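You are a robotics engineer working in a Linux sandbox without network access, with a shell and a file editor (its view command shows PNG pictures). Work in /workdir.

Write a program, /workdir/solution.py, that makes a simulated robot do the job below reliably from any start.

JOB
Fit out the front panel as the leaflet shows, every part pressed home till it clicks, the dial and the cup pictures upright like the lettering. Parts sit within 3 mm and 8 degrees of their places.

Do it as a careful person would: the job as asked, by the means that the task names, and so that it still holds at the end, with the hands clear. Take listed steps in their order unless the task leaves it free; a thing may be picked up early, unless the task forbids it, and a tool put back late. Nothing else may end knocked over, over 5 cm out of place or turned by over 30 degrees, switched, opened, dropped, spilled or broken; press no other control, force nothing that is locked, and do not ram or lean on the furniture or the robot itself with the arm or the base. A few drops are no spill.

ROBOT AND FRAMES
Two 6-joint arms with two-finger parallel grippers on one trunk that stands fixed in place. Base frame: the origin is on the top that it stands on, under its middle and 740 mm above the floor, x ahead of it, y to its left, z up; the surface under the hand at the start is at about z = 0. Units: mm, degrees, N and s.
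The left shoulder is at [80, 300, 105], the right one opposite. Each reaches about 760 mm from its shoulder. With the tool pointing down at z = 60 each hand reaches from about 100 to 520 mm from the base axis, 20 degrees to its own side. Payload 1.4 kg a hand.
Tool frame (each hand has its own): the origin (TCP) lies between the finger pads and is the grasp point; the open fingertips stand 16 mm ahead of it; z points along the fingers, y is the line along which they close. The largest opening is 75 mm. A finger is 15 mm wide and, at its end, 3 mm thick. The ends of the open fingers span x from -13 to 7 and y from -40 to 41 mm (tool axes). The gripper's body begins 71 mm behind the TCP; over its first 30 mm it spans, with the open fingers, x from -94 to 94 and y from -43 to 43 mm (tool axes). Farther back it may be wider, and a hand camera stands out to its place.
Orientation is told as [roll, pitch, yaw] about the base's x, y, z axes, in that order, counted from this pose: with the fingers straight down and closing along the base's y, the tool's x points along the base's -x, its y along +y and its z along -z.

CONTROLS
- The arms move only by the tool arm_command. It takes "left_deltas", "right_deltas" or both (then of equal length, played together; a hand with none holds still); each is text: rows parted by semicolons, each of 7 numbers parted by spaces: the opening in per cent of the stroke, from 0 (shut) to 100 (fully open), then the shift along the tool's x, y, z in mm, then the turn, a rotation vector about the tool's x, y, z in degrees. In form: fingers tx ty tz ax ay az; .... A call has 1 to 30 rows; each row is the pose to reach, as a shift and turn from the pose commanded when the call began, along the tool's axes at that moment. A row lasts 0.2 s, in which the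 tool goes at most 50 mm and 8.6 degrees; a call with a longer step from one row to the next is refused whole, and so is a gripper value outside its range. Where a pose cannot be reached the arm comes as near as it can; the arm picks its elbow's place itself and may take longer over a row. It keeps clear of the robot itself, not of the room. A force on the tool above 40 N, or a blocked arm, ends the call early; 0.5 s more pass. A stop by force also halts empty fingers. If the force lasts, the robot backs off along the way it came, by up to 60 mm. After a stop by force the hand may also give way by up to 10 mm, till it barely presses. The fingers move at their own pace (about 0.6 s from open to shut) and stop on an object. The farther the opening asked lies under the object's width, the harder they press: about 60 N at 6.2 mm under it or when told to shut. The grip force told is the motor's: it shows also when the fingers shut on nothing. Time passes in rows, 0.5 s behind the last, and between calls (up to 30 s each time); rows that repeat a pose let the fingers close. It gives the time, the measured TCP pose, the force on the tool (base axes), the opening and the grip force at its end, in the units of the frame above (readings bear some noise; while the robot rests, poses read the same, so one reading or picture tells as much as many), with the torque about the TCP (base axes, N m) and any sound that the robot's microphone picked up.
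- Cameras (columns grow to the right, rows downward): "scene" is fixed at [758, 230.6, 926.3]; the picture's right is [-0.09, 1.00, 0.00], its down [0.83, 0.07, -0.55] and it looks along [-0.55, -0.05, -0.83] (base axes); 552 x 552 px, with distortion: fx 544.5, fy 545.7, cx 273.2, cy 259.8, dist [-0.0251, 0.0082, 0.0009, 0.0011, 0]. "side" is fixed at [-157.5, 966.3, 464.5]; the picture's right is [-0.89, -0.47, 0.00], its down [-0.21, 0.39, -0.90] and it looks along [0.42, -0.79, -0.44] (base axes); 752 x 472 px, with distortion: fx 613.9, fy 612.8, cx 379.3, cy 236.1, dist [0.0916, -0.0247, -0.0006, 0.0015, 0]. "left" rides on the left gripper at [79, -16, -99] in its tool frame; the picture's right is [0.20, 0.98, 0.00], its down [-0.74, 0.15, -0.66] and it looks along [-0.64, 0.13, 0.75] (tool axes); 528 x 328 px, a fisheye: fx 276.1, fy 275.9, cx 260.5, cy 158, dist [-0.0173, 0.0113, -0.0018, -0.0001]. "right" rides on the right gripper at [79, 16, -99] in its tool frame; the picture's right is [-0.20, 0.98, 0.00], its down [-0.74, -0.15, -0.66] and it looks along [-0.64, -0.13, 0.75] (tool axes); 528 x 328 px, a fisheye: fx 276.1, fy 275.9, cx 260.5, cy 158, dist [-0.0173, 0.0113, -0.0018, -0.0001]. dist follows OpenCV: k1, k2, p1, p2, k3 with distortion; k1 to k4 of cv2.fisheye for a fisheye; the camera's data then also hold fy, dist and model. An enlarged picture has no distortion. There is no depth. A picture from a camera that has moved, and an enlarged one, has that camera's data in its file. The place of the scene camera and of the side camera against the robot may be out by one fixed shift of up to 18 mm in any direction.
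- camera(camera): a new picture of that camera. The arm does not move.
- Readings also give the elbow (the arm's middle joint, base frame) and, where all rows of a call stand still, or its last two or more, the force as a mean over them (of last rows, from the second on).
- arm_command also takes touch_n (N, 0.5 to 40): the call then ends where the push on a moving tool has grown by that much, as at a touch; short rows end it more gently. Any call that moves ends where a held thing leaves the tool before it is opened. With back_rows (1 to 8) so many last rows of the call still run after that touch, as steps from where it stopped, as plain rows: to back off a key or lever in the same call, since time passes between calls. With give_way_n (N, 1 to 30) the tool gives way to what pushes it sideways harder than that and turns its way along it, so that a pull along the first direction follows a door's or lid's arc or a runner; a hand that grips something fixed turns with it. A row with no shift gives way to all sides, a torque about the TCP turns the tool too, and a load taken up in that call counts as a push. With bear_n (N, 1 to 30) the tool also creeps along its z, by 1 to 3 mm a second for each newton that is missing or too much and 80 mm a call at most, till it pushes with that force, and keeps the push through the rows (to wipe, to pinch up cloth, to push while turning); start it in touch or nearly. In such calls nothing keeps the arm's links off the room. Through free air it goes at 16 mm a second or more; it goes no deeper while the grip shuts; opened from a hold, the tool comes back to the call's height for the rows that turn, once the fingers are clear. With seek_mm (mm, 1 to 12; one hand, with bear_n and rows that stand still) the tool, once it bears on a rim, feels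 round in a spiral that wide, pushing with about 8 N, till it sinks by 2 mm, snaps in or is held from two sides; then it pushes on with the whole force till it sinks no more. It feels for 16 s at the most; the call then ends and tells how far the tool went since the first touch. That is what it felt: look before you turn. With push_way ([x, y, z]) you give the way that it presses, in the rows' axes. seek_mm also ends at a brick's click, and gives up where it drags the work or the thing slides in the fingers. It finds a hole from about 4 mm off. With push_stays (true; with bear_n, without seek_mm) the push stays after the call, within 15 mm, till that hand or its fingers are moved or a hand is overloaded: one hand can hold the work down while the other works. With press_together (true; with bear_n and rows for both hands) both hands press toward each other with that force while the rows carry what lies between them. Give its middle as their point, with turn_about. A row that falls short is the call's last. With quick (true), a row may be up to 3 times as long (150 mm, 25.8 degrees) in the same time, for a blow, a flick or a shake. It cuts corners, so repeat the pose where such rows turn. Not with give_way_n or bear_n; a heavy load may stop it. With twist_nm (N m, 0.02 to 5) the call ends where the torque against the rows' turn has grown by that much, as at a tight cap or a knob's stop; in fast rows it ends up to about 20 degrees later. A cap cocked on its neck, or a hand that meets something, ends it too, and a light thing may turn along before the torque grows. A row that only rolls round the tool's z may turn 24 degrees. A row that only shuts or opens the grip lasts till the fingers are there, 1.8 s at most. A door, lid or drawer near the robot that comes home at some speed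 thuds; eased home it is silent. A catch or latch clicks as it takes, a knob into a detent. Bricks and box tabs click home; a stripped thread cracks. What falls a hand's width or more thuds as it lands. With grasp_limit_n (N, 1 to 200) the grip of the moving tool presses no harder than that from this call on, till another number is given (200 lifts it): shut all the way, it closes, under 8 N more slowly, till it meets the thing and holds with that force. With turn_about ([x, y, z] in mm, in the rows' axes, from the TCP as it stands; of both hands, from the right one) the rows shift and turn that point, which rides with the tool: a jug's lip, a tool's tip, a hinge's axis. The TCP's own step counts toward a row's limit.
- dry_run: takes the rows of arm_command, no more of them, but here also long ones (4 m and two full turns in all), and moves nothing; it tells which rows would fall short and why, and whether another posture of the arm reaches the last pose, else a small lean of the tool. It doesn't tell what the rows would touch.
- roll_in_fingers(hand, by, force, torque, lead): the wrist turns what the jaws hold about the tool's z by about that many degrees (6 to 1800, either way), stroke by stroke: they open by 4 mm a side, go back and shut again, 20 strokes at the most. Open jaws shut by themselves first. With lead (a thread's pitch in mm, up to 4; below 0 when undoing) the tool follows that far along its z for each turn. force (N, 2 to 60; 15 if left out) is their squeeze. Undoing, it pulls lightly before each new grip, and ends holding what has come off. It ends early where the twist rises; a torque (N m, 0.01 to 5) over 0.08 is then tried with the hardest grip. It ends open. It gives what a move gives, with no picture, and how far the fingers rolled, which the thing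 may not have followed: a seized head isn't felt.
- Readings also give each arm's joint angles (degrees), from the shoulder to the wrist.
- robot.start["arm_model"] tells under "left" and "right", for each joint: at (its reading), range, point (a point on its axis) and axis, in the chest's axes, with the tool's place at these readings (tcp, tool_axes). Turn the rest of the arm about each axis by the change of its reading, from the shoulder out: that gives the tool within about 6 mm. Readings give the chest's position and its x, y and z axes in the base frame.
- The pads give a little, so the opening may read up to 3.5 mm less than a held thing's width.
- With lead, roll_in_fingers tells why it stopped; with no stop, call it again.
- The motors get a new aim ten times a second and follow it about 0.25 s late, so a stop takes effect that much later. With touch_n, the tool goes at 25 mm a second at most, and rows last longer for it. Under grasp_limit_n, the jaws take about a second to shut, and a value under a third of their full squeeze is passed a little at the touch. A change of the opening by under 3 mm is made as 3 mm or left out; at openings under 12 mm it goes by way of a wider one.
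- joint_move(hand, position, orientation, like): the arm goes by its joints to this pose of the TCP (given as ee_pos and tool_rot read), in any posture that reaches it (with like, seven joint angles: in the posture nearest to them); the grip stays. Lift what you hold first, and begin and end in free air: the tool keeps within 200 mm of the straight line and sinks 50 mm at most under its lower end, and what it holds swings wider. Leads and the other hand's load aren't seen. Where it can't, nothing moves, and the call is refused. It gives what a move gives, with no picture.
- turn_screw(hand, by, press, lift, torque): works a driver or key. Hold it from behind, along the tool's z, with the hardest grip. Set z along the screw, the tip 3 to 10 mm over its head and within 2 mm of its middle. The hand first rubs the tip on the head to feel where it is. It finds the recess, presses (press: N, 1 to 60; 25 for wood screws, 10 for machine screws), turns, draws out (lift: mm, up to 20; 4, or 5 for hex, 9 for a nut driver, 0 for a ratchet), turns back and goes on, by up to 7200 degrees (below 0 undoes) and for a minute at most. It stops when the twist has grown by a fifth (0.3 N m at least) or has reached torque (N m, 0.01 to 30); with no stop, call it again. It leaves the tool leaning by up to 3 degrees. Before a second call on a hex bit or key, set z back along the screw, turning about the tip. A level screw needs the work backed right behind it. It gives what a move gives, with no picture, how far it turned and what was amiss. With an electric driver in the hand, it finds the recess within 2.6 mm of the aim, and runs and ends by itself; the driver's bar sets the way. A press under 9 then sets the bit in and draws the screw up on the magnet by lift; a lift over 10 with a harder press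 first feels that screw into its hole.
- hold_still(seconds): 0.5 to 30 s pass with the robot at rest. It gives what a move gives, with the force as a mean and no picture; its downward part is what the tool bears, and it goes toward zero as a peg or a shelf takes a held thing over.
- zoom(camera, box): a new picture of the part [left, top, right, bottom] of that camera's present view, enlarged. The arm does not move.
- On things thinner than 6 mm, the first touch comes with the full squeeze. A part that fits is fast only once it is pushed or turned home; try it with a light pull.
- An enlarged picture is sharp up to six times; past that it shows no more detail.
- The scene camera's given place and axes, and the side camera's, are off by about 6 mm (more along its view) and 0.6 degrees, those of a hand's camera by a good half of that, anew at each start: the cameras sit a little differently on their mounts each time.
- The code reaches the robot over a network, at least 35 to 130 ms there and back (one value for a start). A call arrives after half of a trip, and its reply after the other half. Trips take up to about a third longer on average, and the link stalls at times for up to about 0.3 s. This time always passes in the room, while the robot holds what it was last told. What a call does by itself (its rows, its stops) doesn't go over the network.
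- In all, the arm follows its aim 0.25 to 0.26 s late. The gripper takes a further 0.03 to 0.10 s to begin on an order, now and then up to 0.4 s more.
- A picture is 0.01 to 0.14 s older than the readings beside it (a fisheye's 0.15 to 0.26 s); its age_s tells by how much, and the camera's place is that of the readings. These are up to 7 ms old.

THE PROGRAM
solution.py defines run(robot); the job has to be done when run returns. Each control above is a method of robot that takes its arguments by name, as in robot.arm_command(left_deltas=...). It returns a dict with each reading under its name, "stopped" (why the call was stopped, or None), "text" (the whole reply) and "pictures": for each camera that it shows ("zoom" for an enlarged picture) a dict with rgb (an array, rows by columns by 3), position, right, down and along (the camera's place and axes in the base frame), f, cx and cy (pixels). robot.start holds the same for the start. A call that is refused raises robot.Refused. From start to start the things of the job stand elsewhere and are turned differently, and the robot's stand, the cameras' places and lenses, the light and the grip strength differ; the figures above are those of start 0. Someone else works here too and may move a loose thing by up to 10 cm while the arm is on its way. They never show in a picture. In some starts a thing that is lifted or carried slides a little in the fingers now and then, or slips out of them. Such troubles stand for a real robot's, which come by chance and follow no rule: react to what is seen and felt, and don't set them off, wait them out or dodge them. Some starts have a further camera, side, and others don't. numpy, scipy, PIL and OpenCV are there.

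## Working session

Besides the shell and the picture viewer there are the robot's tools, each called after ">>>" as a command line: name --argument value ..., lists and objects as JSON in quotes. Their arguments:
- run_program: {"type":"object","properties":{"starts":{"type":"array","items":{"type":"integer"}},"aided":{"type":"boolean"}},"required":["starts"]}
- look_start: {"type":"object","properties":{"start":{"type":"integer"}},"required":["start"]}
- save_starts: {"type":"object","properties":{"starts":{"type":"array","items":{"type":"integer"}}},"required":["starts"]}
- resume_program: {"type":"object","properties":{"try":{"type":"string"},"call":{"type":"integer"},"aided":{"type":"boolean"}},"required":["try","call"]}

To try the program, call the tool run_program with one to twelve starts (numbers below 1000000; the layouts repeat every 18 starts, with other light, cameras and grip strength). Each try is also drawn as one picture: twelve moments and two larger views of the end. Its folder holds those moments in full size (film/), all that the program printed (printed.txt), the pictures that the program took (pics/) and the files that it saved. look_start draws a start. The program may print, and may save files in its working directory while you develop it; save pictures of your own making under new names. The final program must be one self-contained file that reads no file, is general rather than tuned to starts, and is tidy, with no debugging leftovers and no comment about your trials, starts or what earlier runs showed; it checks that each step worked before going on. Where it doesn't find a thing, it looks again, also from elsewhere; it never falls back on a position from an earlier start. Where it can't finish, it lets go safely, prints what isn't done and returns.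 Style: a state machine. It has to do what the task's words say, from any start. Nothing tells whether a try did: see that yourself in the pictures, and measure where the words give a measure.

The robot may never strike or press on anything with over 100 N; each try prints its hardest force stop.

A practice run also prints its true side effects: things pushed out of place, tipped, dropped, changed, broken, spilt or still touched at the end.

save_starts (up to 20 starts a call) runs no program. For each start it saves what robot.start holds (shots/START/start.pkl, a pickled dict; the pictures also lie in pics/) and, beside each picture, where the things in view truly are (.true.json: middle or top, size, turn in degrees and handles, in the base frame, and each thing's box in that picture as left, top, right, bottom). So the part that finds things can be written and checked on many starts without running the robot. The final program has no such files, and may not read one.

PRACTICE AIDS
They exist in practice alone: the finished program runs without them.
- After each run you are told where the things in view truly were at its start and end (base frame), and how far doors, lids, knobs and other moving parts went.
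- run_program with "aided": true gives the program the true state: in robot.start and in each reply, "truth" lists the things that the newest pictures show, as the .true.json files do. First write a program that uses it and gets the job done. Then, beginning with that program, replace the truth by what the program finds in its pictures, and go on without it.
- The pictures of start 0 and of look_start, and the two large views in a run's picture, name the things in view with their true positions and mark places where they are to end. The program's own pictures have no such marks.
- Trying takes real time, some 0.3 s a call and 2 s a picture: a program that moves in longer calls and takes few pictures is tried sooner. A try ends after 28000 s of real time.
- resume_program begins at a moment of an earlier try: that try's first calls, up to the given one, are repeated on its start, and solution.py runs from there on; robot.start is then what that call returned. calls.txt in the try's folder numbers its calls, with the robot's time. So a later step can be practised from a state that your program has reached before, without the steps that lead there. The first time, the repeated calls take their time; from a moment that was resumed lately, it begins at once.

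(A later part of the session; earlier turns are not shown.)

```bash
cd /workdir && cat src/a_geom.py src/b_kin.py src/c_camera.py src/d_shape.py
```

```text
import copy
import functools
import math
import numpy as np
import cv2
from scipy import ndimage, optimize

# --------------------------------------------------------------------------- geometry
EX, EY, EZ = np.eye(3)
TOOL_DOWN = np.diag([-1.0, 1.0, -1.0])


def unit(v):
    return v / max(float(np.linalg.norm(v)), 1e-12)


def rot(vec):
    """Rotation matrix of a rotation vector in degrees."""
    return cv2.Rodrigues(np.radians(np.asarray(vec, float)))[0]


def rotvec(R):
    """Rotation vector in degrees of a rotation matrix."""
    return np.degrees(cv2.Rodrigues(np.ascontiguousarray(R, float))[0].ravel())


def angle(R):
    return math.degrees(math.acos(min(1.0, max(-1.0, (R[0, 0] + R[1, 1] + R[2, 2] - 1) / 2))))


def between(a, b):
    return math.degrees(math.acos(min(1.0, max(-1.0, float(unit(a) @ unit(b))))))


def align(a, b):
    """The shortest rotation that takes direction a to direction b."""
    axis = np.cross(a, b)
    if np.linalg.norm(axis) < 1e-9:
        axis = np.cross(a, EX if abs(unit(a)[0]) < 0.9 else EY)
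    return rot(unit(axis) * between(a, b))


def wrap(a):
    return (a + 180.0) % 360.0 - 180.0


def pose(R=np.eye(3), p=(0.0, 0.0, 0.0)):
    T = np.eye(4)
    T[:3, :3] = R
    T[:3, 3] = p
    return T


def shift(x, y, z):
    return pose(p=(x, y, z))


def turn(x, y, z):
    return pose(rot((x, y, z)))


def inv(T):
    return pose(T[:3, :3].T, -T[:3, :3].T @ T[:3, 3])


def apply(T, pts):
    return np.asarray(pts, float) @ T[:3, :3].T + T[:3, 3]


def apply_each(stack, point):
    return stack[..., :3, :3] @ np.asarray(point, float) + stack[..., :3, 3]


def raised(T, dz):
    return shift(0, 0, dz) @ T


def blend(A, B, s):
    return pose(A[:3, :3] @ rot(rotvec(A[:3, :3].T @ B[:3, :3]) * s), A[:3, 3] + (B[:3, 3] - A[:3, 3]) * s)


def apart(A, B):
    """Distance in mm and degrees between two poses."""
    return float(np.linalg.norm(A[:3, 3] - B[:3, 3])), angle(A[:3, :3].T @ B[:3, :3])


def from_rpy(rpy):
    return rot((0, 0, rpy[2])) @ rot((0, rpy[1], 0)) @ rot((rpy[0], 0, 0)) @ TOOL_DOWN


def to_rpy(R):
    M = R @ TOOL_DOWN
    return [math.degrees(math.atan2(M[2, 1], M[2, 2])), math.degrees(math.asin(min(1.0, max(-1.0, -M[2, 0])))),
            math.degrees(math.atan2(M[1, 0], M[0, 0]))]


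def orthonormal(M):
    U, _, Vt = np.linalg.svd(M)
    return U @ Vt

# --------------------------------------------------------------------------- kinematics
class Kinematics:
    """One arm: a turning base, three pitch joints, a sideways wrist joint and the roll.

    Its six angles q are the azimuth, the three pitches, the sideways lean and the roll, in degrees;
    they differ from the robot's joint readings only by signs and offsets.
    """
    MOVING = [0, 1, 3, 4, 5, 6]
    MASSES = [0.0, 1.47, 0.98, 0.87, 0.0, 0.9]

    def __init__(self, model, chest):
        pts = np.array(model["point"], float)[self.MOVING] + chest
        axes = np.array(model["axis"], float)[self.MOVING]
        at = np.array(model["at"], float)[self.MOVING]
        tool = pose(orthonormal(np.array(model["tool_axes"], float).T), np.array(model["tcp"]) + chest)
        self.base = np.array([pts[0, 0], pts[0, 1], pts[1, 2]])
        n = unit(axes[1])
        out = np.cross(n, EZ)
        wrist = pts[5] + axes[5] * ((pts[4] - pts[5]) @ axes[5])
        links = [pts[2] - pts[1], pts[3] - pts[2], wrist - pts[3]]
        self.reach_out = float((pts[1] - self.base) @ out)
        self.lengths = np.array([math.hypot(v @ out, v[2]) for v in links])
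        pitch = [math.degrees(math.atan2(v @ out, v[2])) % 360 for v in links]
        pitch[0] = wrap(pitch[0])
        self.tip = -apply(inv(tool), wrist)
        frame = rot((0, 0, math.degrees(math.atan2(out[1], out[0])))) @ rot((0, pitch[2], 0))
        lean, roll = self._wrist(frame.T @ tool[:3, :3])
        q = np.array([math.degrees(math.atan2(out[1], out[0])), pitch[0], pitch[1] - pitch[0], pitch[2] - pitch[1], lean, roll])
        self.sign = np.sign([axes[0] @ EZ, axes[1] @ n, axes[2] @ n, axes[3] @ n, axes[4] @ frame[:, 0], axes[5] @ tool[:3, 2]])
        self.offset = q - self.sign * at
        limits = np.array(model["range"], float)[self.MOVING] * self.sign[:, None] + self.offset[:, None]
        self.low, self.high = limits.min(1), limits.max(1)

    @staticmethod
    def _wrist(M):
        return math.degrees(math.atan2(-M[1, 2], M[2, 2])), math.degrees(math.atan2(-M[0, 1], M[0, 0]))

    def from_reading(self, angles):
        return self.sign * np.array(angles, float)[self.MOVING] + self.offset

    def to_reading(self, q):
        angles = np.zeros(7)
        angles[self.MOVING] = (q - self.offset) * self.sign
        return angles

    def chain(self, q):
        """For one set of angles or a stack: the tool's pose, with a point on each joint's axis and that axis."""
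        a = np.radians(q)[..., None]
        cos, sin, pitch = np.cos(a), np.sin(a), np.cumsum(a[..., 1:4, :], -2)
        out, n = cos[..., 0, :] * EX + sin[..., 0, :] * EY, cos[..., 0, :] * EY - sin[..., 0, :] * EX
        along = out[..., None, :] * np.sin(pitch) + EZ * np.cos(pitch)
        pts, axes, T = np.empty(a.shape[:-1] + (3,)), np.empty(a.shape[:-1] + (3,)), np.zeros(a.shape[:-2] + (4, 4))
        pts[..., 0, :], pts[..., 1, :] = self.base, self.base + self.reach_out * out
        pts[..., 2:5, :] = pts[..., 1:2, :] + np.cumsum(along * self.lengths[:, None], -2)
        pts[..., 5, :] = pts[..., 4, :]
        x, ahead = out * np.cos(pitch[..., 2, :]) - EZ * np.sin(pitch[..., 2, :]), along[..., 2, :]
        y, z = n * cos[..., 4, :] + ahead * sin[..., 4, :], ahead * cos[..., 4, :] - n * sin[..., 4, :]
        axes[..., 0, :], axes[..., 1:4, :], axes[..., 4, :], axes[..., 5, :] = EZ, n[..., None, :], x, z
        T[..., :3, 0], T[..., :3, 1], T[..., :3, 2] = x * cos[..., 5, :] + y * sin[..., 5, :], y * cos[..., 5, :] - x * sin[..., 5, :], z
        T[..., :3, 3], T[..., 3, 3] = pts[..., 4, :] + T[..., :3, :3] @ self.tip, 1.0
        return T, pts, axes

    def fk(self, q):
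        return self.chain(q)[0]

    def jacobian(self, q, point):
        """The shift in mm of a point of the tool and its turn in degrees (base axes) for one degree of each joint."""
        T, pts, axes = self.chain(q)
        return np.vstack([np.cross(axes, apply(T, point) - pts).T * math.radians(1), axes.T])

    def torques(self, q, point, force):
        """The torques in N m with which a point of the tool exerts a force."""
        return force @ self.jacobian(q, point)[:3] / math.radians(1000)

    def loads(self, q):
        """The torque in N m that the arm's own weight puts on each joint."""
        T, pts, axes = self.chain(q)
        centres = np.array([pts[0], (pts[1] + pts[2]) / 2, (pts[2] + pts[3]) / 2, (pts[3] + pts[4]) / 2, pts[4], apply(T, (-40, 0, -105))])
        arms = ((centres[None] - pts[:, None]) * np.triu(np.tile(self.MASSES, (6, 1)))[..., None]).sum(1)
        return (axes * np.cross(arms, -0.00981 * EZ)).sum(1)

    def ik(self, T):
        """The elbow-up angles for one tool pose or a stack of them; nan where the arm is too short."""
        R = T[..., :3, :3]
        w = T[..., :3, 3] - R @ self.tip - self.base
        radius, azimuth = np.hypot(w[..., 0], w[..., 1]), np.arctan2(w[..., 1], w[..., 0])
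        ca, sa = np.cos(azimuth)[..., None], np.sin(azimuth)[..., None]
        out, across, up = ca * R[..., 0, :] + sa * R[..., 1, :], ca * R[..., 1, :] - sa * R[..., 0, :], R[..., 2, :]
        pitch = np.arctan2(out[..., 2], up[..., 2]) % (2 * math.pi)
        sp, cp = np.sin(pitch), np.cos(pitch)
        a, b, c = self.lengths
        u, v = radius - self.reach_out - c * sp, w[..., 2] - c * cp
        bend = (u * u + v * v - a * a - b * b) / (2 * a * b)
        elbow = np.arccos(np.where((np.abs(bend) < 1) & (radius > 40), bend, np.nan))
        shoulder = np.arctan2(u, v) - np.arctan2(b * np.sin(elbow), a + b * bend)
        lean = np.arctan2(-across[..., 2], out[..., 2] * sp + up[..., 2] * cp)
        roll = np.arctan2(up[..., 1] * sp - out[..., 1] * cp, out[..., 0] * cp - up[..., 0] * sp)
        return np.degrees(np.stack([azimuth, shoulder, elbow, pitch - shoulder - elbow, lean, roll], -1))

    def slack(self, q):
        """Degrees to the nearest end of a joint, the stretched elbow included; below 0 out of reach."""
        room = np.minimum(np.minimum(q - self.low, self.high - q).min(-1), (q[..., 2] - 12) / 2)
        return np.nan_to_num(room, nan=-99.0)
# --------------------------------------------------------------------------- pictures
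class View:
    """A picture with its camera: T is the camera's pose (x right, y down, z along the view)."""

    def __init__(self, data):
        self.rgb = data["rgb"]
        self.h, self.w = self.rgb.shape[:2]
        self.T = pose(orthonormal(np.array([data["right"], data["down"], data["along"]], float).T), data["position"])
        self.f = np.array([data["f"], data.get("fy", data["f"])], float)
        self.c = np.array([data["cx"], data["cy"]], float)
        self.dist = None if data.get("dist") is None else np.array(data["dist"], float)
        self.fisheye = data.get("model") == "fisheye"

    def pixels(self, pts):
        """Pixels of points given in the camera's frame."""
        pts = np.asarray(pts, float)
        xy = pts[..., :2] / np.maximum(pts[..., 2:], 1e-3)
        if self.dist is not None:
            r2 = (xy ** 2).sum(-1, keepdims=True)
            k = self.dist
            if self.fisheye:
                t = np.arctan(np.sqrt(r2))
                xy = xy * t * (1 + k[0] * t ** 2 + k[1] * t ** 4 + k[2] * t ** 6 + k[3] * t ** 8) / np.sqrt(r2 + 1e-12)
            else:
                r2 = np.minimum(r2, 1.5)
                xy = xy * (1 + k[0] * r2 + k[1] * r2 ** 2)
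        return xy * self.f + self.c

    def rays(self, uv):
        """Directions in the camera's frame for pixels of an enlarged picture."""
        xy = (np.asarray(uv, float) - self.c) / self.f
        return np.concatenate([xy, np.ones(xy.shape[:-1] + (1,))], -1)

    def inside(self, uv, border=0.0):
        return (uv[..., 0] >= border) & (uv[..., 0] <= self.w - 1 - border) & (uv[..., 1] >= border) & (uv[..., 1] <= self.h - 1 - border)

# --------------------------------------------------------------------------- colours
# Each tone is a stretch in the plane of log(red/green) and log(blue/green), from shade to full light,
# with its tolerance and its range of log brightness, once the bench's mat is balanced to MAT.
MAT = np.array([102.0, 150.0, 132.0])
TONES = {
    "mat": ((-0.28, -0.12), (-0.45, -0.14), 0.13, 4.1, 6.0),
    "white": ((-0.10, -0.08), (0.03, -0.04), 0.12, 4.5, 6.0),
    "steel": ((-0.05, -0.06), (0.05, -0.04), 0.12, 4.1, 6.0),
    "black": ((-0.10, -0.05), (0.03, -0.02), 0.25, 0.0, 4.2),
    "dark": ((-0.10, -0.05), (0.10, -0.10), 0.22, 0.0, 4.8),
    "ink": ((0.00, 0.00), (0.12, -0.50), 0.30, 0.0, 4.7),
    "chrome": ((0.00, 0.00), (0.01, 0.00), 99.0, 0.0, 9.0),
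    "yellow": ((0.05, -0.80), (0.20, -1.40), 0.20, 4.0, 6.0),
    "gold": ((0.10, -0.45), (0.30, -0.80), 0.22, 4.0, 6.0),
    "green": ((-0.65, -0.36), (-1.10, -0.62), 0.19, 3.6, 6.0),
    "lime": ((-0.62, -0.46), (-1.10, -0.75), 0.19, 3.8, 6.0),
    "blue": ((-0.45, 0.33), (-0.65, 0.70), 0.25, 3.8, 6.0),
    "red": ((0.65, -0.10), (1.50, -0.12), 0.20, 4.0, 6.0),
    "orange": ((0.45, -0.60), (0.75, -1.05), 0.21, 4.3, 6.0),
    "brown": ((0.05, -0.20), (0.68, -0.36), 0.15, 3.5, 5.05),
}
TONE_NAMES = list(TONES)
TONE_TABLE = np.array([[*a, *b, tol, lo, hi] for a, b, tol, lo, hi in TONES.values()], np.float32)


def colour_features(rgb):
    logs = np.log(rgb + np.float32(12))
    return logs[..., 0] - logs[..., 1], logs[..., 2] - logs[..., 1], np.maximum(np.maximum(logs[..., 0], logs[..., 1]), logs[..., 2])


def likeness(features, tone):
    """From 0 to 1, how well colours match a tone (a name, or indices that broadcast against them)."""
    u, v, light = features
    u0, v0, u1, v1, tol, lo, hi = np.moveaxis(TONE_TABLE[TONE_NAMES.index(tone) if isinstance(tone, str) else tone], -1, 0)
    du, dv = u1 - u0, v1 - v0
    s = np.clip(((u - u0) * du + (v - v0) * dv) / (du * du + dv * dv), 0, 1)
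    d2 = ((u - u0 - s * du) ** 2 + (v - v0 - s * dv) ** 2) / (tol * tol)
    return np.clip(np.minimum(light - lo, hi - light) * 2.5 + 0.5, 0, 1) / (1 + d2 * d2)


def mat_gain(rgb, previous=None):
    """Gains that bring the mat in this picture to MAT; the previous ones where little of it shows."""
    x = rgb[::3, ::3].reshape(-1, 3).astype(np.float32) + 1
    mat = (x[:, 1] > 1.15 * x[:, 0]) & (x[:, 1] < 2 * x[:, 0]) & (x[:, 1] > 0.97 * x[:, 2]) & (x[:, 2] > 0.7 * x[:, 1]) & (x[:, 1] > 60)
    if mat.mean() < (0.01 if previous is None else 0.15):
        return np.ones(3, np.float32) if previous is None else previous
    return (MAT / np.median(x[mat], 0)).astype(np.float32)


# --------------------------------------------------------------------------- shapes
def rect(w, d, z, x=0.0, y=0.0):
    return np.array([[x + w / 2, y - d / 2, z], [x + w / 2, y + d / 2, z], [x - w / 2, y + d / 2, z], [x - w / 2, y - d / 2, z]])


def circle(dia, z, x=0.0, y=0.0, n=24):
    a = np.arange(n) * 2 * math.pi / n
    return np.stack([x + dia / 2 * np.cos(a), y + dia / 2 * np.sin(a), np.full(n, float(z))], 1)


def lathe(profile, n=24):
    return [circle(dia, z, n=n) for dia, z in profile]


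def flat(points, z):
    return np.array([[x, y, z] for x, y in points], float)


def bevelled(w, d, z, c):
    return np.array([[sx * (w / 2 - a * c), sy * (d / 2 - (1 - a) * c), z]
                     for sx, sy, order in ((1, -1, (1, 0)), (1, 1, (0, 1)), (-1, 1, (1, 0)), (-1, -1, (0, 1))) for a in order])


class Solid:
    """A convex body lofted through rings of points, which run anticlockwise and rise."""

    def __init__(self, tone, rings, outlined=True, opaque=True):
        rings = np.array(rings, float)
        k, n = rings.shape[:2]
        self.tone, self.outlined, self.opaque, self.verts = TONE_NAMES.index(tone), outlined, opaque, rings.reshape(-1, 3)
        faces = [[r * n + i, r * n + (i + 1) % n, (r + 1) * n + (i + 1) % n, (r + 1) * n + i] for r in range(k - 1) for i in range(n)]
        faces += [list(range(n))[::-1], list(range((k - 1) * n, k * n))]
        self.normals = np.array([unit(np.cross(self.verts[f], np.roll(self.verts[f], -1, 0)).sum(0)) for f in faces])
        self.offsets = (self.normals @ self.verts.T).max(1)
        owner = {(f[i], f[(i + 1) % len(f)]): j for j, f in enumerate(faces) for i in range(len(f))}
        self.edges = np.array([(a, b, j, owner[b, a]) for (a, b), j in owner.items()])
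        self.centre = (self.verts.min(0) + self.verts.max(0)) / 2
        self.radius = float(np.linalg.norm(self.verts - self.centre, axis=1).max())

    def entry(self, eye, rays, grow):
        """Where each ray from the eye enters, as a share of its length; inf for a miss."""
        rate = self.normals @ rays.T
        t = (self.offsets + grow - self.normals @ eye)[:, None] / np.where(np.abs(rate) < 1e-9, 1e-9, rate)
        enter, leave = np.where(rate <= -1e-9, t, 0.0).max(0), np.where(rate > -1e-9, t, np.inf).min(0)
        return np.where(enter < leave, enter, np.inf)


class Mark:
    """A line on a face that looks up the shape's z; its tone lies to the left of it."""

    def __init__(self, tone, pts, closed=True, near_side=False):
        pts = np.array(pts, float)
        self.tone, self.closed, self.near_side = TONE_NAMES.index(tone), closed, near_side
        self.a, self.b = (pts, np.roll(pts, -1, 0)) if closed else (pts[:-1], pts[1:])


class Shape:
    """Solids and the marks on them."""

    def __init__(self, solids, marks=()):
        self.solids, self.marks = [s for s in solids if s.opaque], list(marks)
        self.verts = np.vstack([s.verts for s in solids])
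        self.radius = float(np.linalg.norm(self.verts, axis=1).max())
        a, b, tone, left, right, rim = [], [], [], [], [], []
        for s in solids:
            if s.outlined:
                a.append(s.verts[s.edges[:, 0]]), b.append(s.verts[s.edges[:, 1]])
                left.append(s.normals[s.edges[:, 2]]), right.append(s.normals[s.edges[:, 3]])
                tone.append(np.full(len(s.edges), s.tone)), rim.append(np.zeros(len(s.edges), bool))
        for m in self.marks:
            up = np.tile(EZ, (len(m.a), 1))
            a.append(m.a), b.append(m.b), left.append(up), right.append(np.cross(m.b - m.a, EZ) if m.near_side else -up)
            tone.append(np.full(len(m.a), m.tone)), rim.append(np.ones(len(m.a), bool))
        self.a, self.b, self.tone, self.left, self.right, self.marked = (np.concatenate(x) for x in (a, b, tone, left, right, rim))

    def first_hit(self, eye, pts, grow=0.0):
        """The share of the way to each point at which the shape is met, and the tone there (-1 for none)."""
        share, tone, rays = np.full(len(pts), np.inf), np.full(len(pts), -1), pts - eye
        to = np.array([s.centre for s in self.solids]) - eye
        off = (to ** 2).sum(1)[:, None] - (to @ rays.T) ** 2 / np.einsum("ij,ij->i", rays, rays)
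        for solid, distance in zip(self.solids, off):
            k = np.nonzero(distance < (solid.radius + 2 * abs(grow)) ** 2)[0]
            if len(k):
                entry = solid.entry(eye, rays[k], grow)
                tone[k[entry < share[k]]] = solid.tone
                share[k] = np.minimum(share[k], entry)
        return share, tone

    def paint(self, eye, pts):
        """The tone that shows on the way to each point, closed marks included (-1 for none)."""
        share, tone = self.first_hit(eye, pts)
        for m in self.marks:
            if m.closed and eye[2] > m.a[0, 2]:
                at = eye + (pts - eye) * ((m.a[0, 2] - eye[2]) / np.minimum(pts[:, 2:] - eye[2], -1e-6))
                side = (m.b - m.a)[:, 0] * (at[:, 1:2] - m.a[:, 1]) - (m.b - m.a)[:, 1] * (at[:, :1] - m.a[:, 0])
                tone[(side > 0).all(1)] = m.tone
                tone[(side < 0).all(1)] = TONE_NAMES.index("chrome")
        return tone

    def outline(self, eye, step):
        """Points about a step apart on the edges that show from the eye: their edges and shares along them."""
        view = eye - self.a
        shown = np.nonzero(((view * self.left).sum(1) > 0) & ((view * self.right).sum(1) <= 0))[0]
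        ends = np.cumsum(np.linalg.norm(self.b[shown] - self.a[shown], axis=1))
        along = np.arange(step / 2, ends[-1], step) if len(shown) else np.zeros(0)
        k = np.searchsorted(ends, along)
        starts = np.concatenate([[0.0], ends])[k]
        edge, share = shown[k], (along - starts) / (ends[k] - starts)
        pts, tangent = self.on_edges(edge, share)
        if len(self.solids) > 1:
            away = np.cross(tangent, eye - pts)
            beside = pts + 0.8 * away / np.maximum(np.linalg.norm(away, axis=1, keepdims=True), 1e-9)
            keep = self.first_hit(eye, pts, -0.25)[0] > 1
            keep &= self.marked[edge] | (self.first_hit(eye, beside)[1] != self.tone[edge])
            edge, share = edge[keep], share[keep]
        return edge, share

    def on_edges(self, edge, share):
        d = self.b[edge] - self.a[edge]
        return self.a[edge] + d * share[:, None], d / np.linalg.norm(d, axis=1, keepdims=True)
```

```bash
cd /workdir && cat src/e_models.py src/f_fit.py
```

```text
# --------------------------------------------------------------------------- the parts, the panel and the hand
def cup(x, half, foot, top):
    """The outlines of a cup picture: its body without the handle, and its saucer."""
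    return [[(x - foot, -3.9), (x + foot, -3.9), (x + half, top), (x - half, top)],
            [(x - half, -5.9), (x + half, -5.9), (x + half, -4.8), (x - half, -4.8)]]


CAP_PICTURES = {
    "white": ("ink", cup(-0.45, 4.6, 2.7, 1.4)),
    "yellow": ("ink", cup(-0.45, 4.6, 2.7, 5.4)),
    "green": ("white", cup(-4.75, 2.95, 1.75, 1.4) + cup(3.85, 2.95, 1.75, 1.4)),
    "blue": ("white", cup(-4.75, 2.95, 1.75, 5.4) + cup(3.85, 2.95, 1.75, 5.4)),
    "red": ("white", [[(-3.8, -3.8), (3.8, -3.8), (3.8, 3.8), (-3.8, 3.8)]]),
}


def cap_shape(colour):
    ink, outlines = CAP_PICTURES[colour]
    rings = [bevelled(20.4, 18.4, -8.5, 0.01), bevelled(22, 20, -7.7, 0.8), bevelled(22, 20, 7.7, 0.8), bevelled(20.4, 18.4, 8.5, 0.01)]
    return Shape([Solid(colour, rings)], [Mark(ink, flat(o, 8.5)) for o in outlines])


def gauge_shape():
    def needle(*points):
        return Mark("red", flat(points, 15.9) @ rot((0, 0, 225)).T, closed=False)
    return Shape([Solid("black", lathe([(42.8, -17.5), (45.8, -16), (45.8, 4.6)], 16)),
                  Solid("chrome", lathe([(54, 4.6), (54, 15.3), (51.7, 16.9)], 32), opaque=False),
                  Solid("chrome", lathe([(54, 4.6), (54, 13.6)], 16), outlined=False)],
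                 [Mark("white", circle(47.2, 14.6, n=32)), needle((3, -0.7), (16, -0.35)), needle((16, 0.35), (3, 0.7)),
                  needle((-3, 0.9), (-6.2, 0.9), (-6.2, -0.9), (-3, -0.9))])


DIAL_Z, DIAL_CELL, DIAL_SPAN = 14.6, 0.4, np.arange(-60, 61) * 0.4


def dial_ink():
    """What is printed on the gauge's dial, from 0 to 1, on the cells of DIAL_SPAN; rows run along y."""
    ink = np.zeros((484, 484), np.uint8)

    def stroke(bearing, near_end, far_end, mm):
        way = np.array([math.cos(math.radians(bearing)), -math.sin(math.radians(bearing))])
        cv2.line(ink, *(tuple(int(v) for v in 242 + 10 * r * way) for r in (near_end, far_end)), 255, int(mm * 10))
    for k in range(21):
        stroke(225 - 13.5 * k, 19.5 if k % 5 else 17.2, 21.6, 0.4)
    for ends in ((0, 0, 4.7), (-5, 0, 1.6), (0, 7, 1.2), (7, 17, 0.6)):
        stroke(225, *ends)
    for text, x, y, width in (("0", -8.8, -8.5, 3.8), ("4", -11.4, 4.7, 4), ("8", -0.1, 12.3, 3.8), ("12", 11.2, 4.7, 7.6), ("16", 8.6, -8.4, 7.6), ("bar", 0, -13.3, 11)):
        glyphs = cv2.putText(np.zeros((90, 200), np.uint8), text, (10, 70), cv2.FONT_HERSHEY_SIMPLEX, 2.2, 255, 5)
        left, top, w, h = cv2.boundingRect(glyphs)
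        patch = ink[int(215 - 10 * y):, int(242 + 10 * x - 5 * width):][:54, :int(10 * width)]
        np.maximum(patch, cv2.resize(glyphs[top:top + h, left:left + w], patch.shape[::-1]), out=patch)
    return cv2.resize(ink[::-1].astype(np.float32) / 255, (121, 121), interpolation=cv2.INTER_AREA)


DIAL_INK = dial_ink()


def lens_shape(tone):
    return Shape([Solid("black", lathe([(9, -17), (11.5, -15.5), (11.5, 3)], 16)),
                  Solid("chrome", lathe([(18, 3), (18, 4.8)], 16), outlined=False),
                  Solid(tone, lathe([(16.5, 4.8), (16.5, 14.2), (11.9, 16.3), (5, 17)], 16))])


def rocker_shape():
    def paddle(side):
        foot = rect(21, 14, 7.5, 0, 7 * side)
        return Solid("red", [foot, np.array([[x, y, 14 + 2.5 * abs(y) / 14] for x, y, _ in foot])])
    flange = [bevelled(24.5, 32.5, 3.5, 0.01), bevelled(27, 35, 4.75, 1.25), bevelled(27, 35, 6.25, 1.25), bevelled(24.5, 32.5, 7.5, 0.01)]
    return Shape([Solid("black", [rect(19, 27, -16.5), rect(21.4, 29.4, -15.3), rect(21.4, 29.4, 3.5)]),
                  Solid("black", flange), paddle(1), paddle(-1)])


def knob_shape():
    return Shape([Solid("brown", lathe([(41.8, -14), (42, 8.5), (33, 13)], 32))], [Mark("brown", circle(21.7, 14)[::-1])])


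@functools.lru_cache(None)
def finger_shape(opening):
    """Both fingers and the plate that carries them, in the tool's frame."""
    def ring(side, z):
        front, rear = np.interp(z, [-62, 10.3, 16], [9.4, 8.2, 7.1]), np.interp(z, [-62, -50.4, 5.3, 16], [-70, -61, -15, -4])
        inner, outer = np.interp(z, [-50.4, -12, 16], [2.7, 0.7, -0.2]), np.interp(z, [-50.4, -12, 16], [21.9, 6.3, 2.0])
        return rect(front - rear, outer - inner, z, (front + rear) / 2, side * (opening + inner + outer) / 2)
    solids = [Solid("dark", [rect(100, 130, z, -44) for z in (-100, -62)], outlined=False)]
    for side in (-1, 1):
        solids += [Solid("dark", [ring(side, z) for z in (-62, -50.4)], outlined=False),
                   Solid("dark", [ring(side, z) for z in (-50.4, -12)]), Solid("dark", [ring(side, z) for z in (-12, 5.3, 10.3, 16)])]
    return Shape(solids)


PANEL_TOP, BOARD_TOP = 34.0, 8.0
SOCKET_X = [-67.0, -36.0, -5.0, 26.0, 57.0]


def panel_shape():
    """The bare panel: the origin is the middle of its top, x runs along the lettering."""
    solids = [Solid("steel", [rect(439.8, 109.1, z) for z in (-PANEL_TOP, 0)], outlined=False),
              Solid("black", [rect(164, 35.7, z, -5) for z in (0, 6.7)], opaque=False)]
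    solids += [Solid("black", [rect(8, 21, z, -82.5 + 31 * k) for z in (0, 6.7)], outlined=False) for k in range(6)]
    marks = [Mark("steel", rect(439.8, 109.1, 0)), Mark("steel", circle(49.1, 0, -125)[::-1], near_side=True),
             Mark("steel", rect(24.1, 32.45, 0, 141.8)[::-1], near_side=True)]
    marks += [Mark("gold", circle(6.1, 0.1, x, n=12)) for x in SOCKET_X]
    for side in (-1, 1):
        marks.append(Mark("steel", circle(14.8, 0, 100, 22 * side, 16)[::-1], near_side=True))
        solids += [Solid("gold", [circle(22.5, z, 190 * side, n=6) for z in (0, 5.3)]),
                   Solid("steel", [circle(7, z, 190 * side, n=8) for z in (5.3, 20)], outlined=False),
                   Solid("black", [rect(164, 7.35, z, -5, 14.2 * side) for z in (0, 6.7)], outlined=False)]
    return Shape(solids, marks)


PANEL = panel_shape()


def stand_shape(bases):
    """The mast at the origin and the feet of the arms."""
    solids = [Solid("dark", lathe([(108, 0), (108, 45), (76, 110)], 12)), Solid("dark", [circle(60, 50, 8, n=12), circle(60, 900, -290, n=12)])]
    for x, y, _ in bases:
        solids += [Solid("dark", [rect(80, 210, z, x, y) for z in (0, 10)]), Solid("dark", [circle(110, z, x, y, 12) for z in (0, 190)])]
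    return Shape(solids)


def leaflet_shape():
    """The leaflet on its stand: the origin is the middle of its foot, y points to the back."""
    return Shape([Solid("white", [rect(424, 196, 0, 0, 97), rect(424, 8, 268, 0, 138)])])


LEAFLET = leaflet_shape()
# --------------------------------------------------------------------------- fitting shapes to pictures
class Shot(View):
    """An enlarged picture of a hand's camera, with balanced colours. Its pose follows what is learnt about the arm."""

    def __init__(self, data, arm):
        super().__init__(data)
        self.arm, self.q, self.width, self.gain = arm, arm.q, arm.width, mat_gain(self.rgb, arm.gain)
        self.image = self.rgb.astype(np.float32) * self.gain
        self._blurred, self._errors = {}, None

    @property
    def pose(self):
        if self._errors is not self.arm.errors:
            self._errors, self._tool = self.arm.errors, self.arm.tool(self.q)
        return self._tool @ self.arm.mount

    def hand(self, grow=1.0):
        return finger_shape(round(self.width * 2) / 2), inv(self.arm.mount), grow

    def blurred(self, level):
        if level not in self._blurred:
            self._blurred[level] = cv2.GaussianBlur(self.image, (0, 0), 0.7 * level)
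        return self._blurred[level]

    def coarse_rays(self):
        return self.rays(np.dstack(np.meshgrid(np.arange(1.5, self.w, 4), np.arange(1.5, self.h, 4))))

    def covered(self, screens):
        """Which of the coarse rays meet these shapes, each given with its pose in the camera's frame and a margin."""
        rays = self.coarse_rays() * 2000
        hit = np.zeros(rays.shape[:2], bool)
        for shape, T, grow in screens:
            hit[~hit] = shape.first_hit(inv(T)[:3, 3], apply(inv(T), rays[~hit]), grow)[0] < 1
        return hit

    def shows(self, pts, screens):
        """Which of these points of the camera's frame are in the picture and behind none of the screens."""
        shown = self.inside(self.pixels(pts), 4) & (pts[..., 2] > 15)
        for shape, T, grow in screens:
            shown[shown] = shape.first_hit(inv(T)[:3, 3], apply(inv(T), pts[shown]), grow)[0] > 1
        return shown

    def sample(self, uv, level=1):
        uv = np.asarray(uv, np.float32)
        flat = uv.reshape(-1, uv.shape[-2], 2)
        return cv2.remap(self.blurred(level), flat[..., 0], flat[..., 1], cv2.INTER_LINEAR, borderMode=cv2.BORDER_REPLICATE).reshape(uv.shape[:-1] + (3,))


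class Matches:
    """Points on a shape's edges and where the picture shows those edges, within reach pixels of them."""

    def __init__(self, shot, shape, T, reach, step, screens=()):
        self.shot, eye = shot, inv(T)[:3, 3]
        edge, share = shape.outline(eye, step)
        pts, tangent = shape.on_edges(edge, share)
        cam = apply(T, pts)
        uv = shot.pixels(cam)
        d = shot.pixels(cam + 0.1 * tangent @ T[:3, :3].T) - uv
        length = np.linalg.norm(d, axis=1)
        keep = shot.shows(cam, screens) & (length * cam[:, 2] > 0.02 * shot.f[0])
        self.edge, self.share, self.pts, uv = edge[keep], share[keep], pts[keep], uv[keep]
        self.normal = np.stack([d[keep, 1], -d[keep, 0]], 1) / length[keep, None]
        self.target, self.weight = uv, np.zeros(len(uv))
        if len(uv):
            self._search(uv, shape.tone[self.edge], reach)

    def _search(self, uv, tone, reach):
        level = 1 if reach <= 12 else 2 if reach <= 30 else 3
        n = int(math.ceil(reach / level)) + 3
        t = np.arange(-n, n + 1) * float(level)
        rgb = self.shot.sample(uv[:, None] + t[None, :, None] * self.normal[:, None], level)
        slope = np.linalg.norm(rgb[:, 2:] - rgb[:, :-2], axis=2)
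        like = likeness(colour_features(rgb), tone[:, None])
        inner, outer, mid = np.maximum(like[:, 6:], like[:, 5:-1]), np.minimum(like[:, :-6], like[:, 1:-5]), slope[:, 2:-2]
        outer *= (tone != TONE_NAMES.index("chrome"))[:, None]
        peak = (mid >= slope[:, 1:-3]) & (mid >= slope[:, 3:-1])
        quality = peak * mid ** 2 / (mid ** 2 + 15.0 ** 2) * (0.05 + 0.95 * inner) * (1 - 0.7 * outer)
        k = (quality * np.exp(-0.5 * (t[3:-3] / reach) ** 2) * mid ** 0.25).argmax(1)
        rows = np.arange(len(uv))
        a, b, c = slope[rows, k + 1], slope[rows, k + 2], slope[rows, k + 3]
        offset = t[k + 3] + level * np.clip(0.5 * (a - c) / np.minimum(a - 2 * b + c, -1e-6), -0.5, 0.5)
        self.target, self.weight = uv + offset[:, None] * self.normal, quality[rows, k]

    def residuals(self, T):
        """Pixels by which the points miss their edges, and how these change with a shift and turn in the shape's axes."""
        cam = apply(T, self.pts)
        g = self.normal * self.shot.f / cam[:, 2:]
        g = np.column_stack([g, -(g * cam[:, :2]).sum(1) / cam[:, 2]]) @ T[:3, :3]
        return ((self.shot.pixels(cam) - self.target) * self.normal).sum(1), np.hstack([g, np.cross(self.pts, g) * math.radians(1)])


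def nudged(T, step):
    return T @ pose(rot(step[3:]), step[:3])


def step_between(A, B):
    """The step by which A is nudged to B."""
    D = inv(A) @ B
    return np.concatenate([D[:3, 3], rotvec(D[:3, :3])])


def offset_from(T, T0, frame=np.eye(3)):
    """Shift and turn of T from T0, along the axes of the given frame."""
    return np.concatenate([(T[:3, 3] - T0[:3, 3]) @ frame, rotvec(T[:3, :3] @ T0[:3, :3].T) @ frame])


def near(T0, sigma, frame=np.eye(3)):
    """A prior for fit: the pose lies within these standard deviations of T0."""
    return lambda T: offset_from(T, T0, frame) / np.asarray(sigma, float)


class Fit:
    """A shape's pose T in the frame of a camera, fitted to one or more pictures that it took from one place.

    support is the share of the shape's visible edges that the pictures bear out, count their number.
    """

    def __init__(self, shots, shape, T, prior, reaches, step, screens=()):
        self.T, self.support, self.count, self.cov = T, 0.0, 0, np.eye(6) * 1e4
        for reach in reaches:
            self.matches = [m for m in (Matches(s, shape, self.T, reach, step, screens) for s in shots) if len(m.pts)]
            if sum(len(m.pts) for m in self.matches) < 8:
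                return
            for _ in range(3):
                self._improve(prior, reach)
        r = np.concatenate([m.residuals(self.T)[0] for m in self.matches])
        w = np.concatenate([m.weight for m in self.matches])
        self.count, self.support = len(r), float(np.mean(np.minimum(1.0, w / 0.5) * np.exp(-0.5 * (r / 1.2) ** 2)))

    @property
    def merit(self):
        return self.support * self.count / (self.count + 30.0)

    def _improve(self, prior, reach):
        r, J = (np.concatenate(x) for x in zip(*[m.residuals(self.T) for m in self.matches]))
        scale = max(0.6, reach / 3.5)
        w = np.concatenate([m.weight for m in self.matches]) / (1 + (r / scale) ** 2) ** 2 / (2 * scale) ** 2
        self._step(r, J, w, prior)

    def _step(self, r, J, w, prior):
        p = prior(self.T)
        Jp = np.array([(prior(nudged(self.T, 0.01 * e)) - p) / 0.01 for e in np.eye(6)]).T
        self.cov = np.linalg.inv(J.T @ (J * w[:, None]) + Jp.T @ Jp + 1e-6 * np.eye(6))
        self.T = nudged(self.T, -self.cov @ (J.T @ (w * r) + Jp.T @ p))



class DialFit(Fit):
    """The gauge's pose, fitted to the print on its dial, since its chrome ring shows more edges than it has."""
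    POINTS = np.dstack([*np.meshgrid(DIAL_SPAN, DIAL_SPAN), np.full(DIAL_INK.shape, DIAL_Z)])
    TURNED = [cv2.GaussianBlur(cv2.warpAffine(DIAL_INK, cv2.getRotationMatrix2D((60, 60), -a, 1), (121, 121)), (0, 0), 1.2)[::3, ::3] for a in range(0, 360, 5)]

    def __init__(self, shot, T, prior, screens):
        self.shot, self.T, self.support, self.count, self.cov = shot, T, 0.0, 0, np.eye(6) * 1e4
        self.shown = shot.shows(apply(T, self.POINTS), screens) & (np.hypot(*self.POINTS[..., :2].T) < 22.4)
        if self.shown.sum() < 2500:
            return
        spin = self._spin()
        self.T = T @ spin
        self.shown = shot.shows(apply(self.T, self.POINTS), screens) & (np.hypot(*self.POINTS[..., :2].T) < 22.4)
        for blur in (1.6, 1.6, 1.6, 1.6, 1.1, 1.1, 1.1, 0.7, 0.7, 0.7, 0.45, 0.45, 0.45):
            self._align(blur, lambda T: prior(T @ inv(spin)))
        self.count = int(self.shown.sum() / 30)

    def _ink(self):
        green = self.shot.sample(self.shot.pixels(apply(self.T, self.POINTS)))[..., 1]
        paper = cv2.morphologyEx(green, cv2.MORPH_CLOSE, np.ones((15, 15)))
        return np.clip(1.25 * (1 - green / (paper + 1)) - 0.06, 0, 1) * self.shown

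    def _spin(self):
        """The turn that lays the print on the picture best, with the hub up to 5 mm off."""
        ink = np.pad(cv2.GaussianBlur(self._ink().astype(np.float32), (0, 0), 2)[::3, ::3], 4)
        scores = np.array([cv2.matchTemplate(ink, turned - turned.mean(), cv2.TM_CCORR) for turned in self.TURNED])
        k, v, u = np.unravel_index(scores.argmax(), scores.shape)
        return shift((u - 4) * 3 * DIAL_CELL, (v - 4) * 3 * DIAL_CELL, 0) @ turn(0, 0, 5 * k)

    def _align(self, blur, prior):
        seen, printed = (cv2.GaussianBlur(x.astype(np.float32), (0, 0), blur / DIAL_CELL) for x in (self._ink(), DIAL_INK * self.shown))
        seen *= printed.sum() / max(seen.sum(), 1e-6)
        g = np.dstack(np.gradient((seen + printed) / 2, DIAL_CELL)[::-1])[self.shown]
        pts, r = self.POINTS[self.shown], (seen - printed)[self.shown]
        ray = pts - inv(self.T)[:3, 3]
        g = np.column_stack([g, -(g * ray[:, :2]).sum(1) / ray[:, 2]])
        self.support = max(0.0, float(np.corrcoef(seen[self.shown] + 1e-6 * pts[:, 0], printed[self.shown])[0, 1]))
        self._step(r, np.hstack([g, np.cross(pts, g) * math.radians(1)]), np.full(len(r), 0.012 / blur ** 2 / np.mean(r ** 2)), prior)
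```

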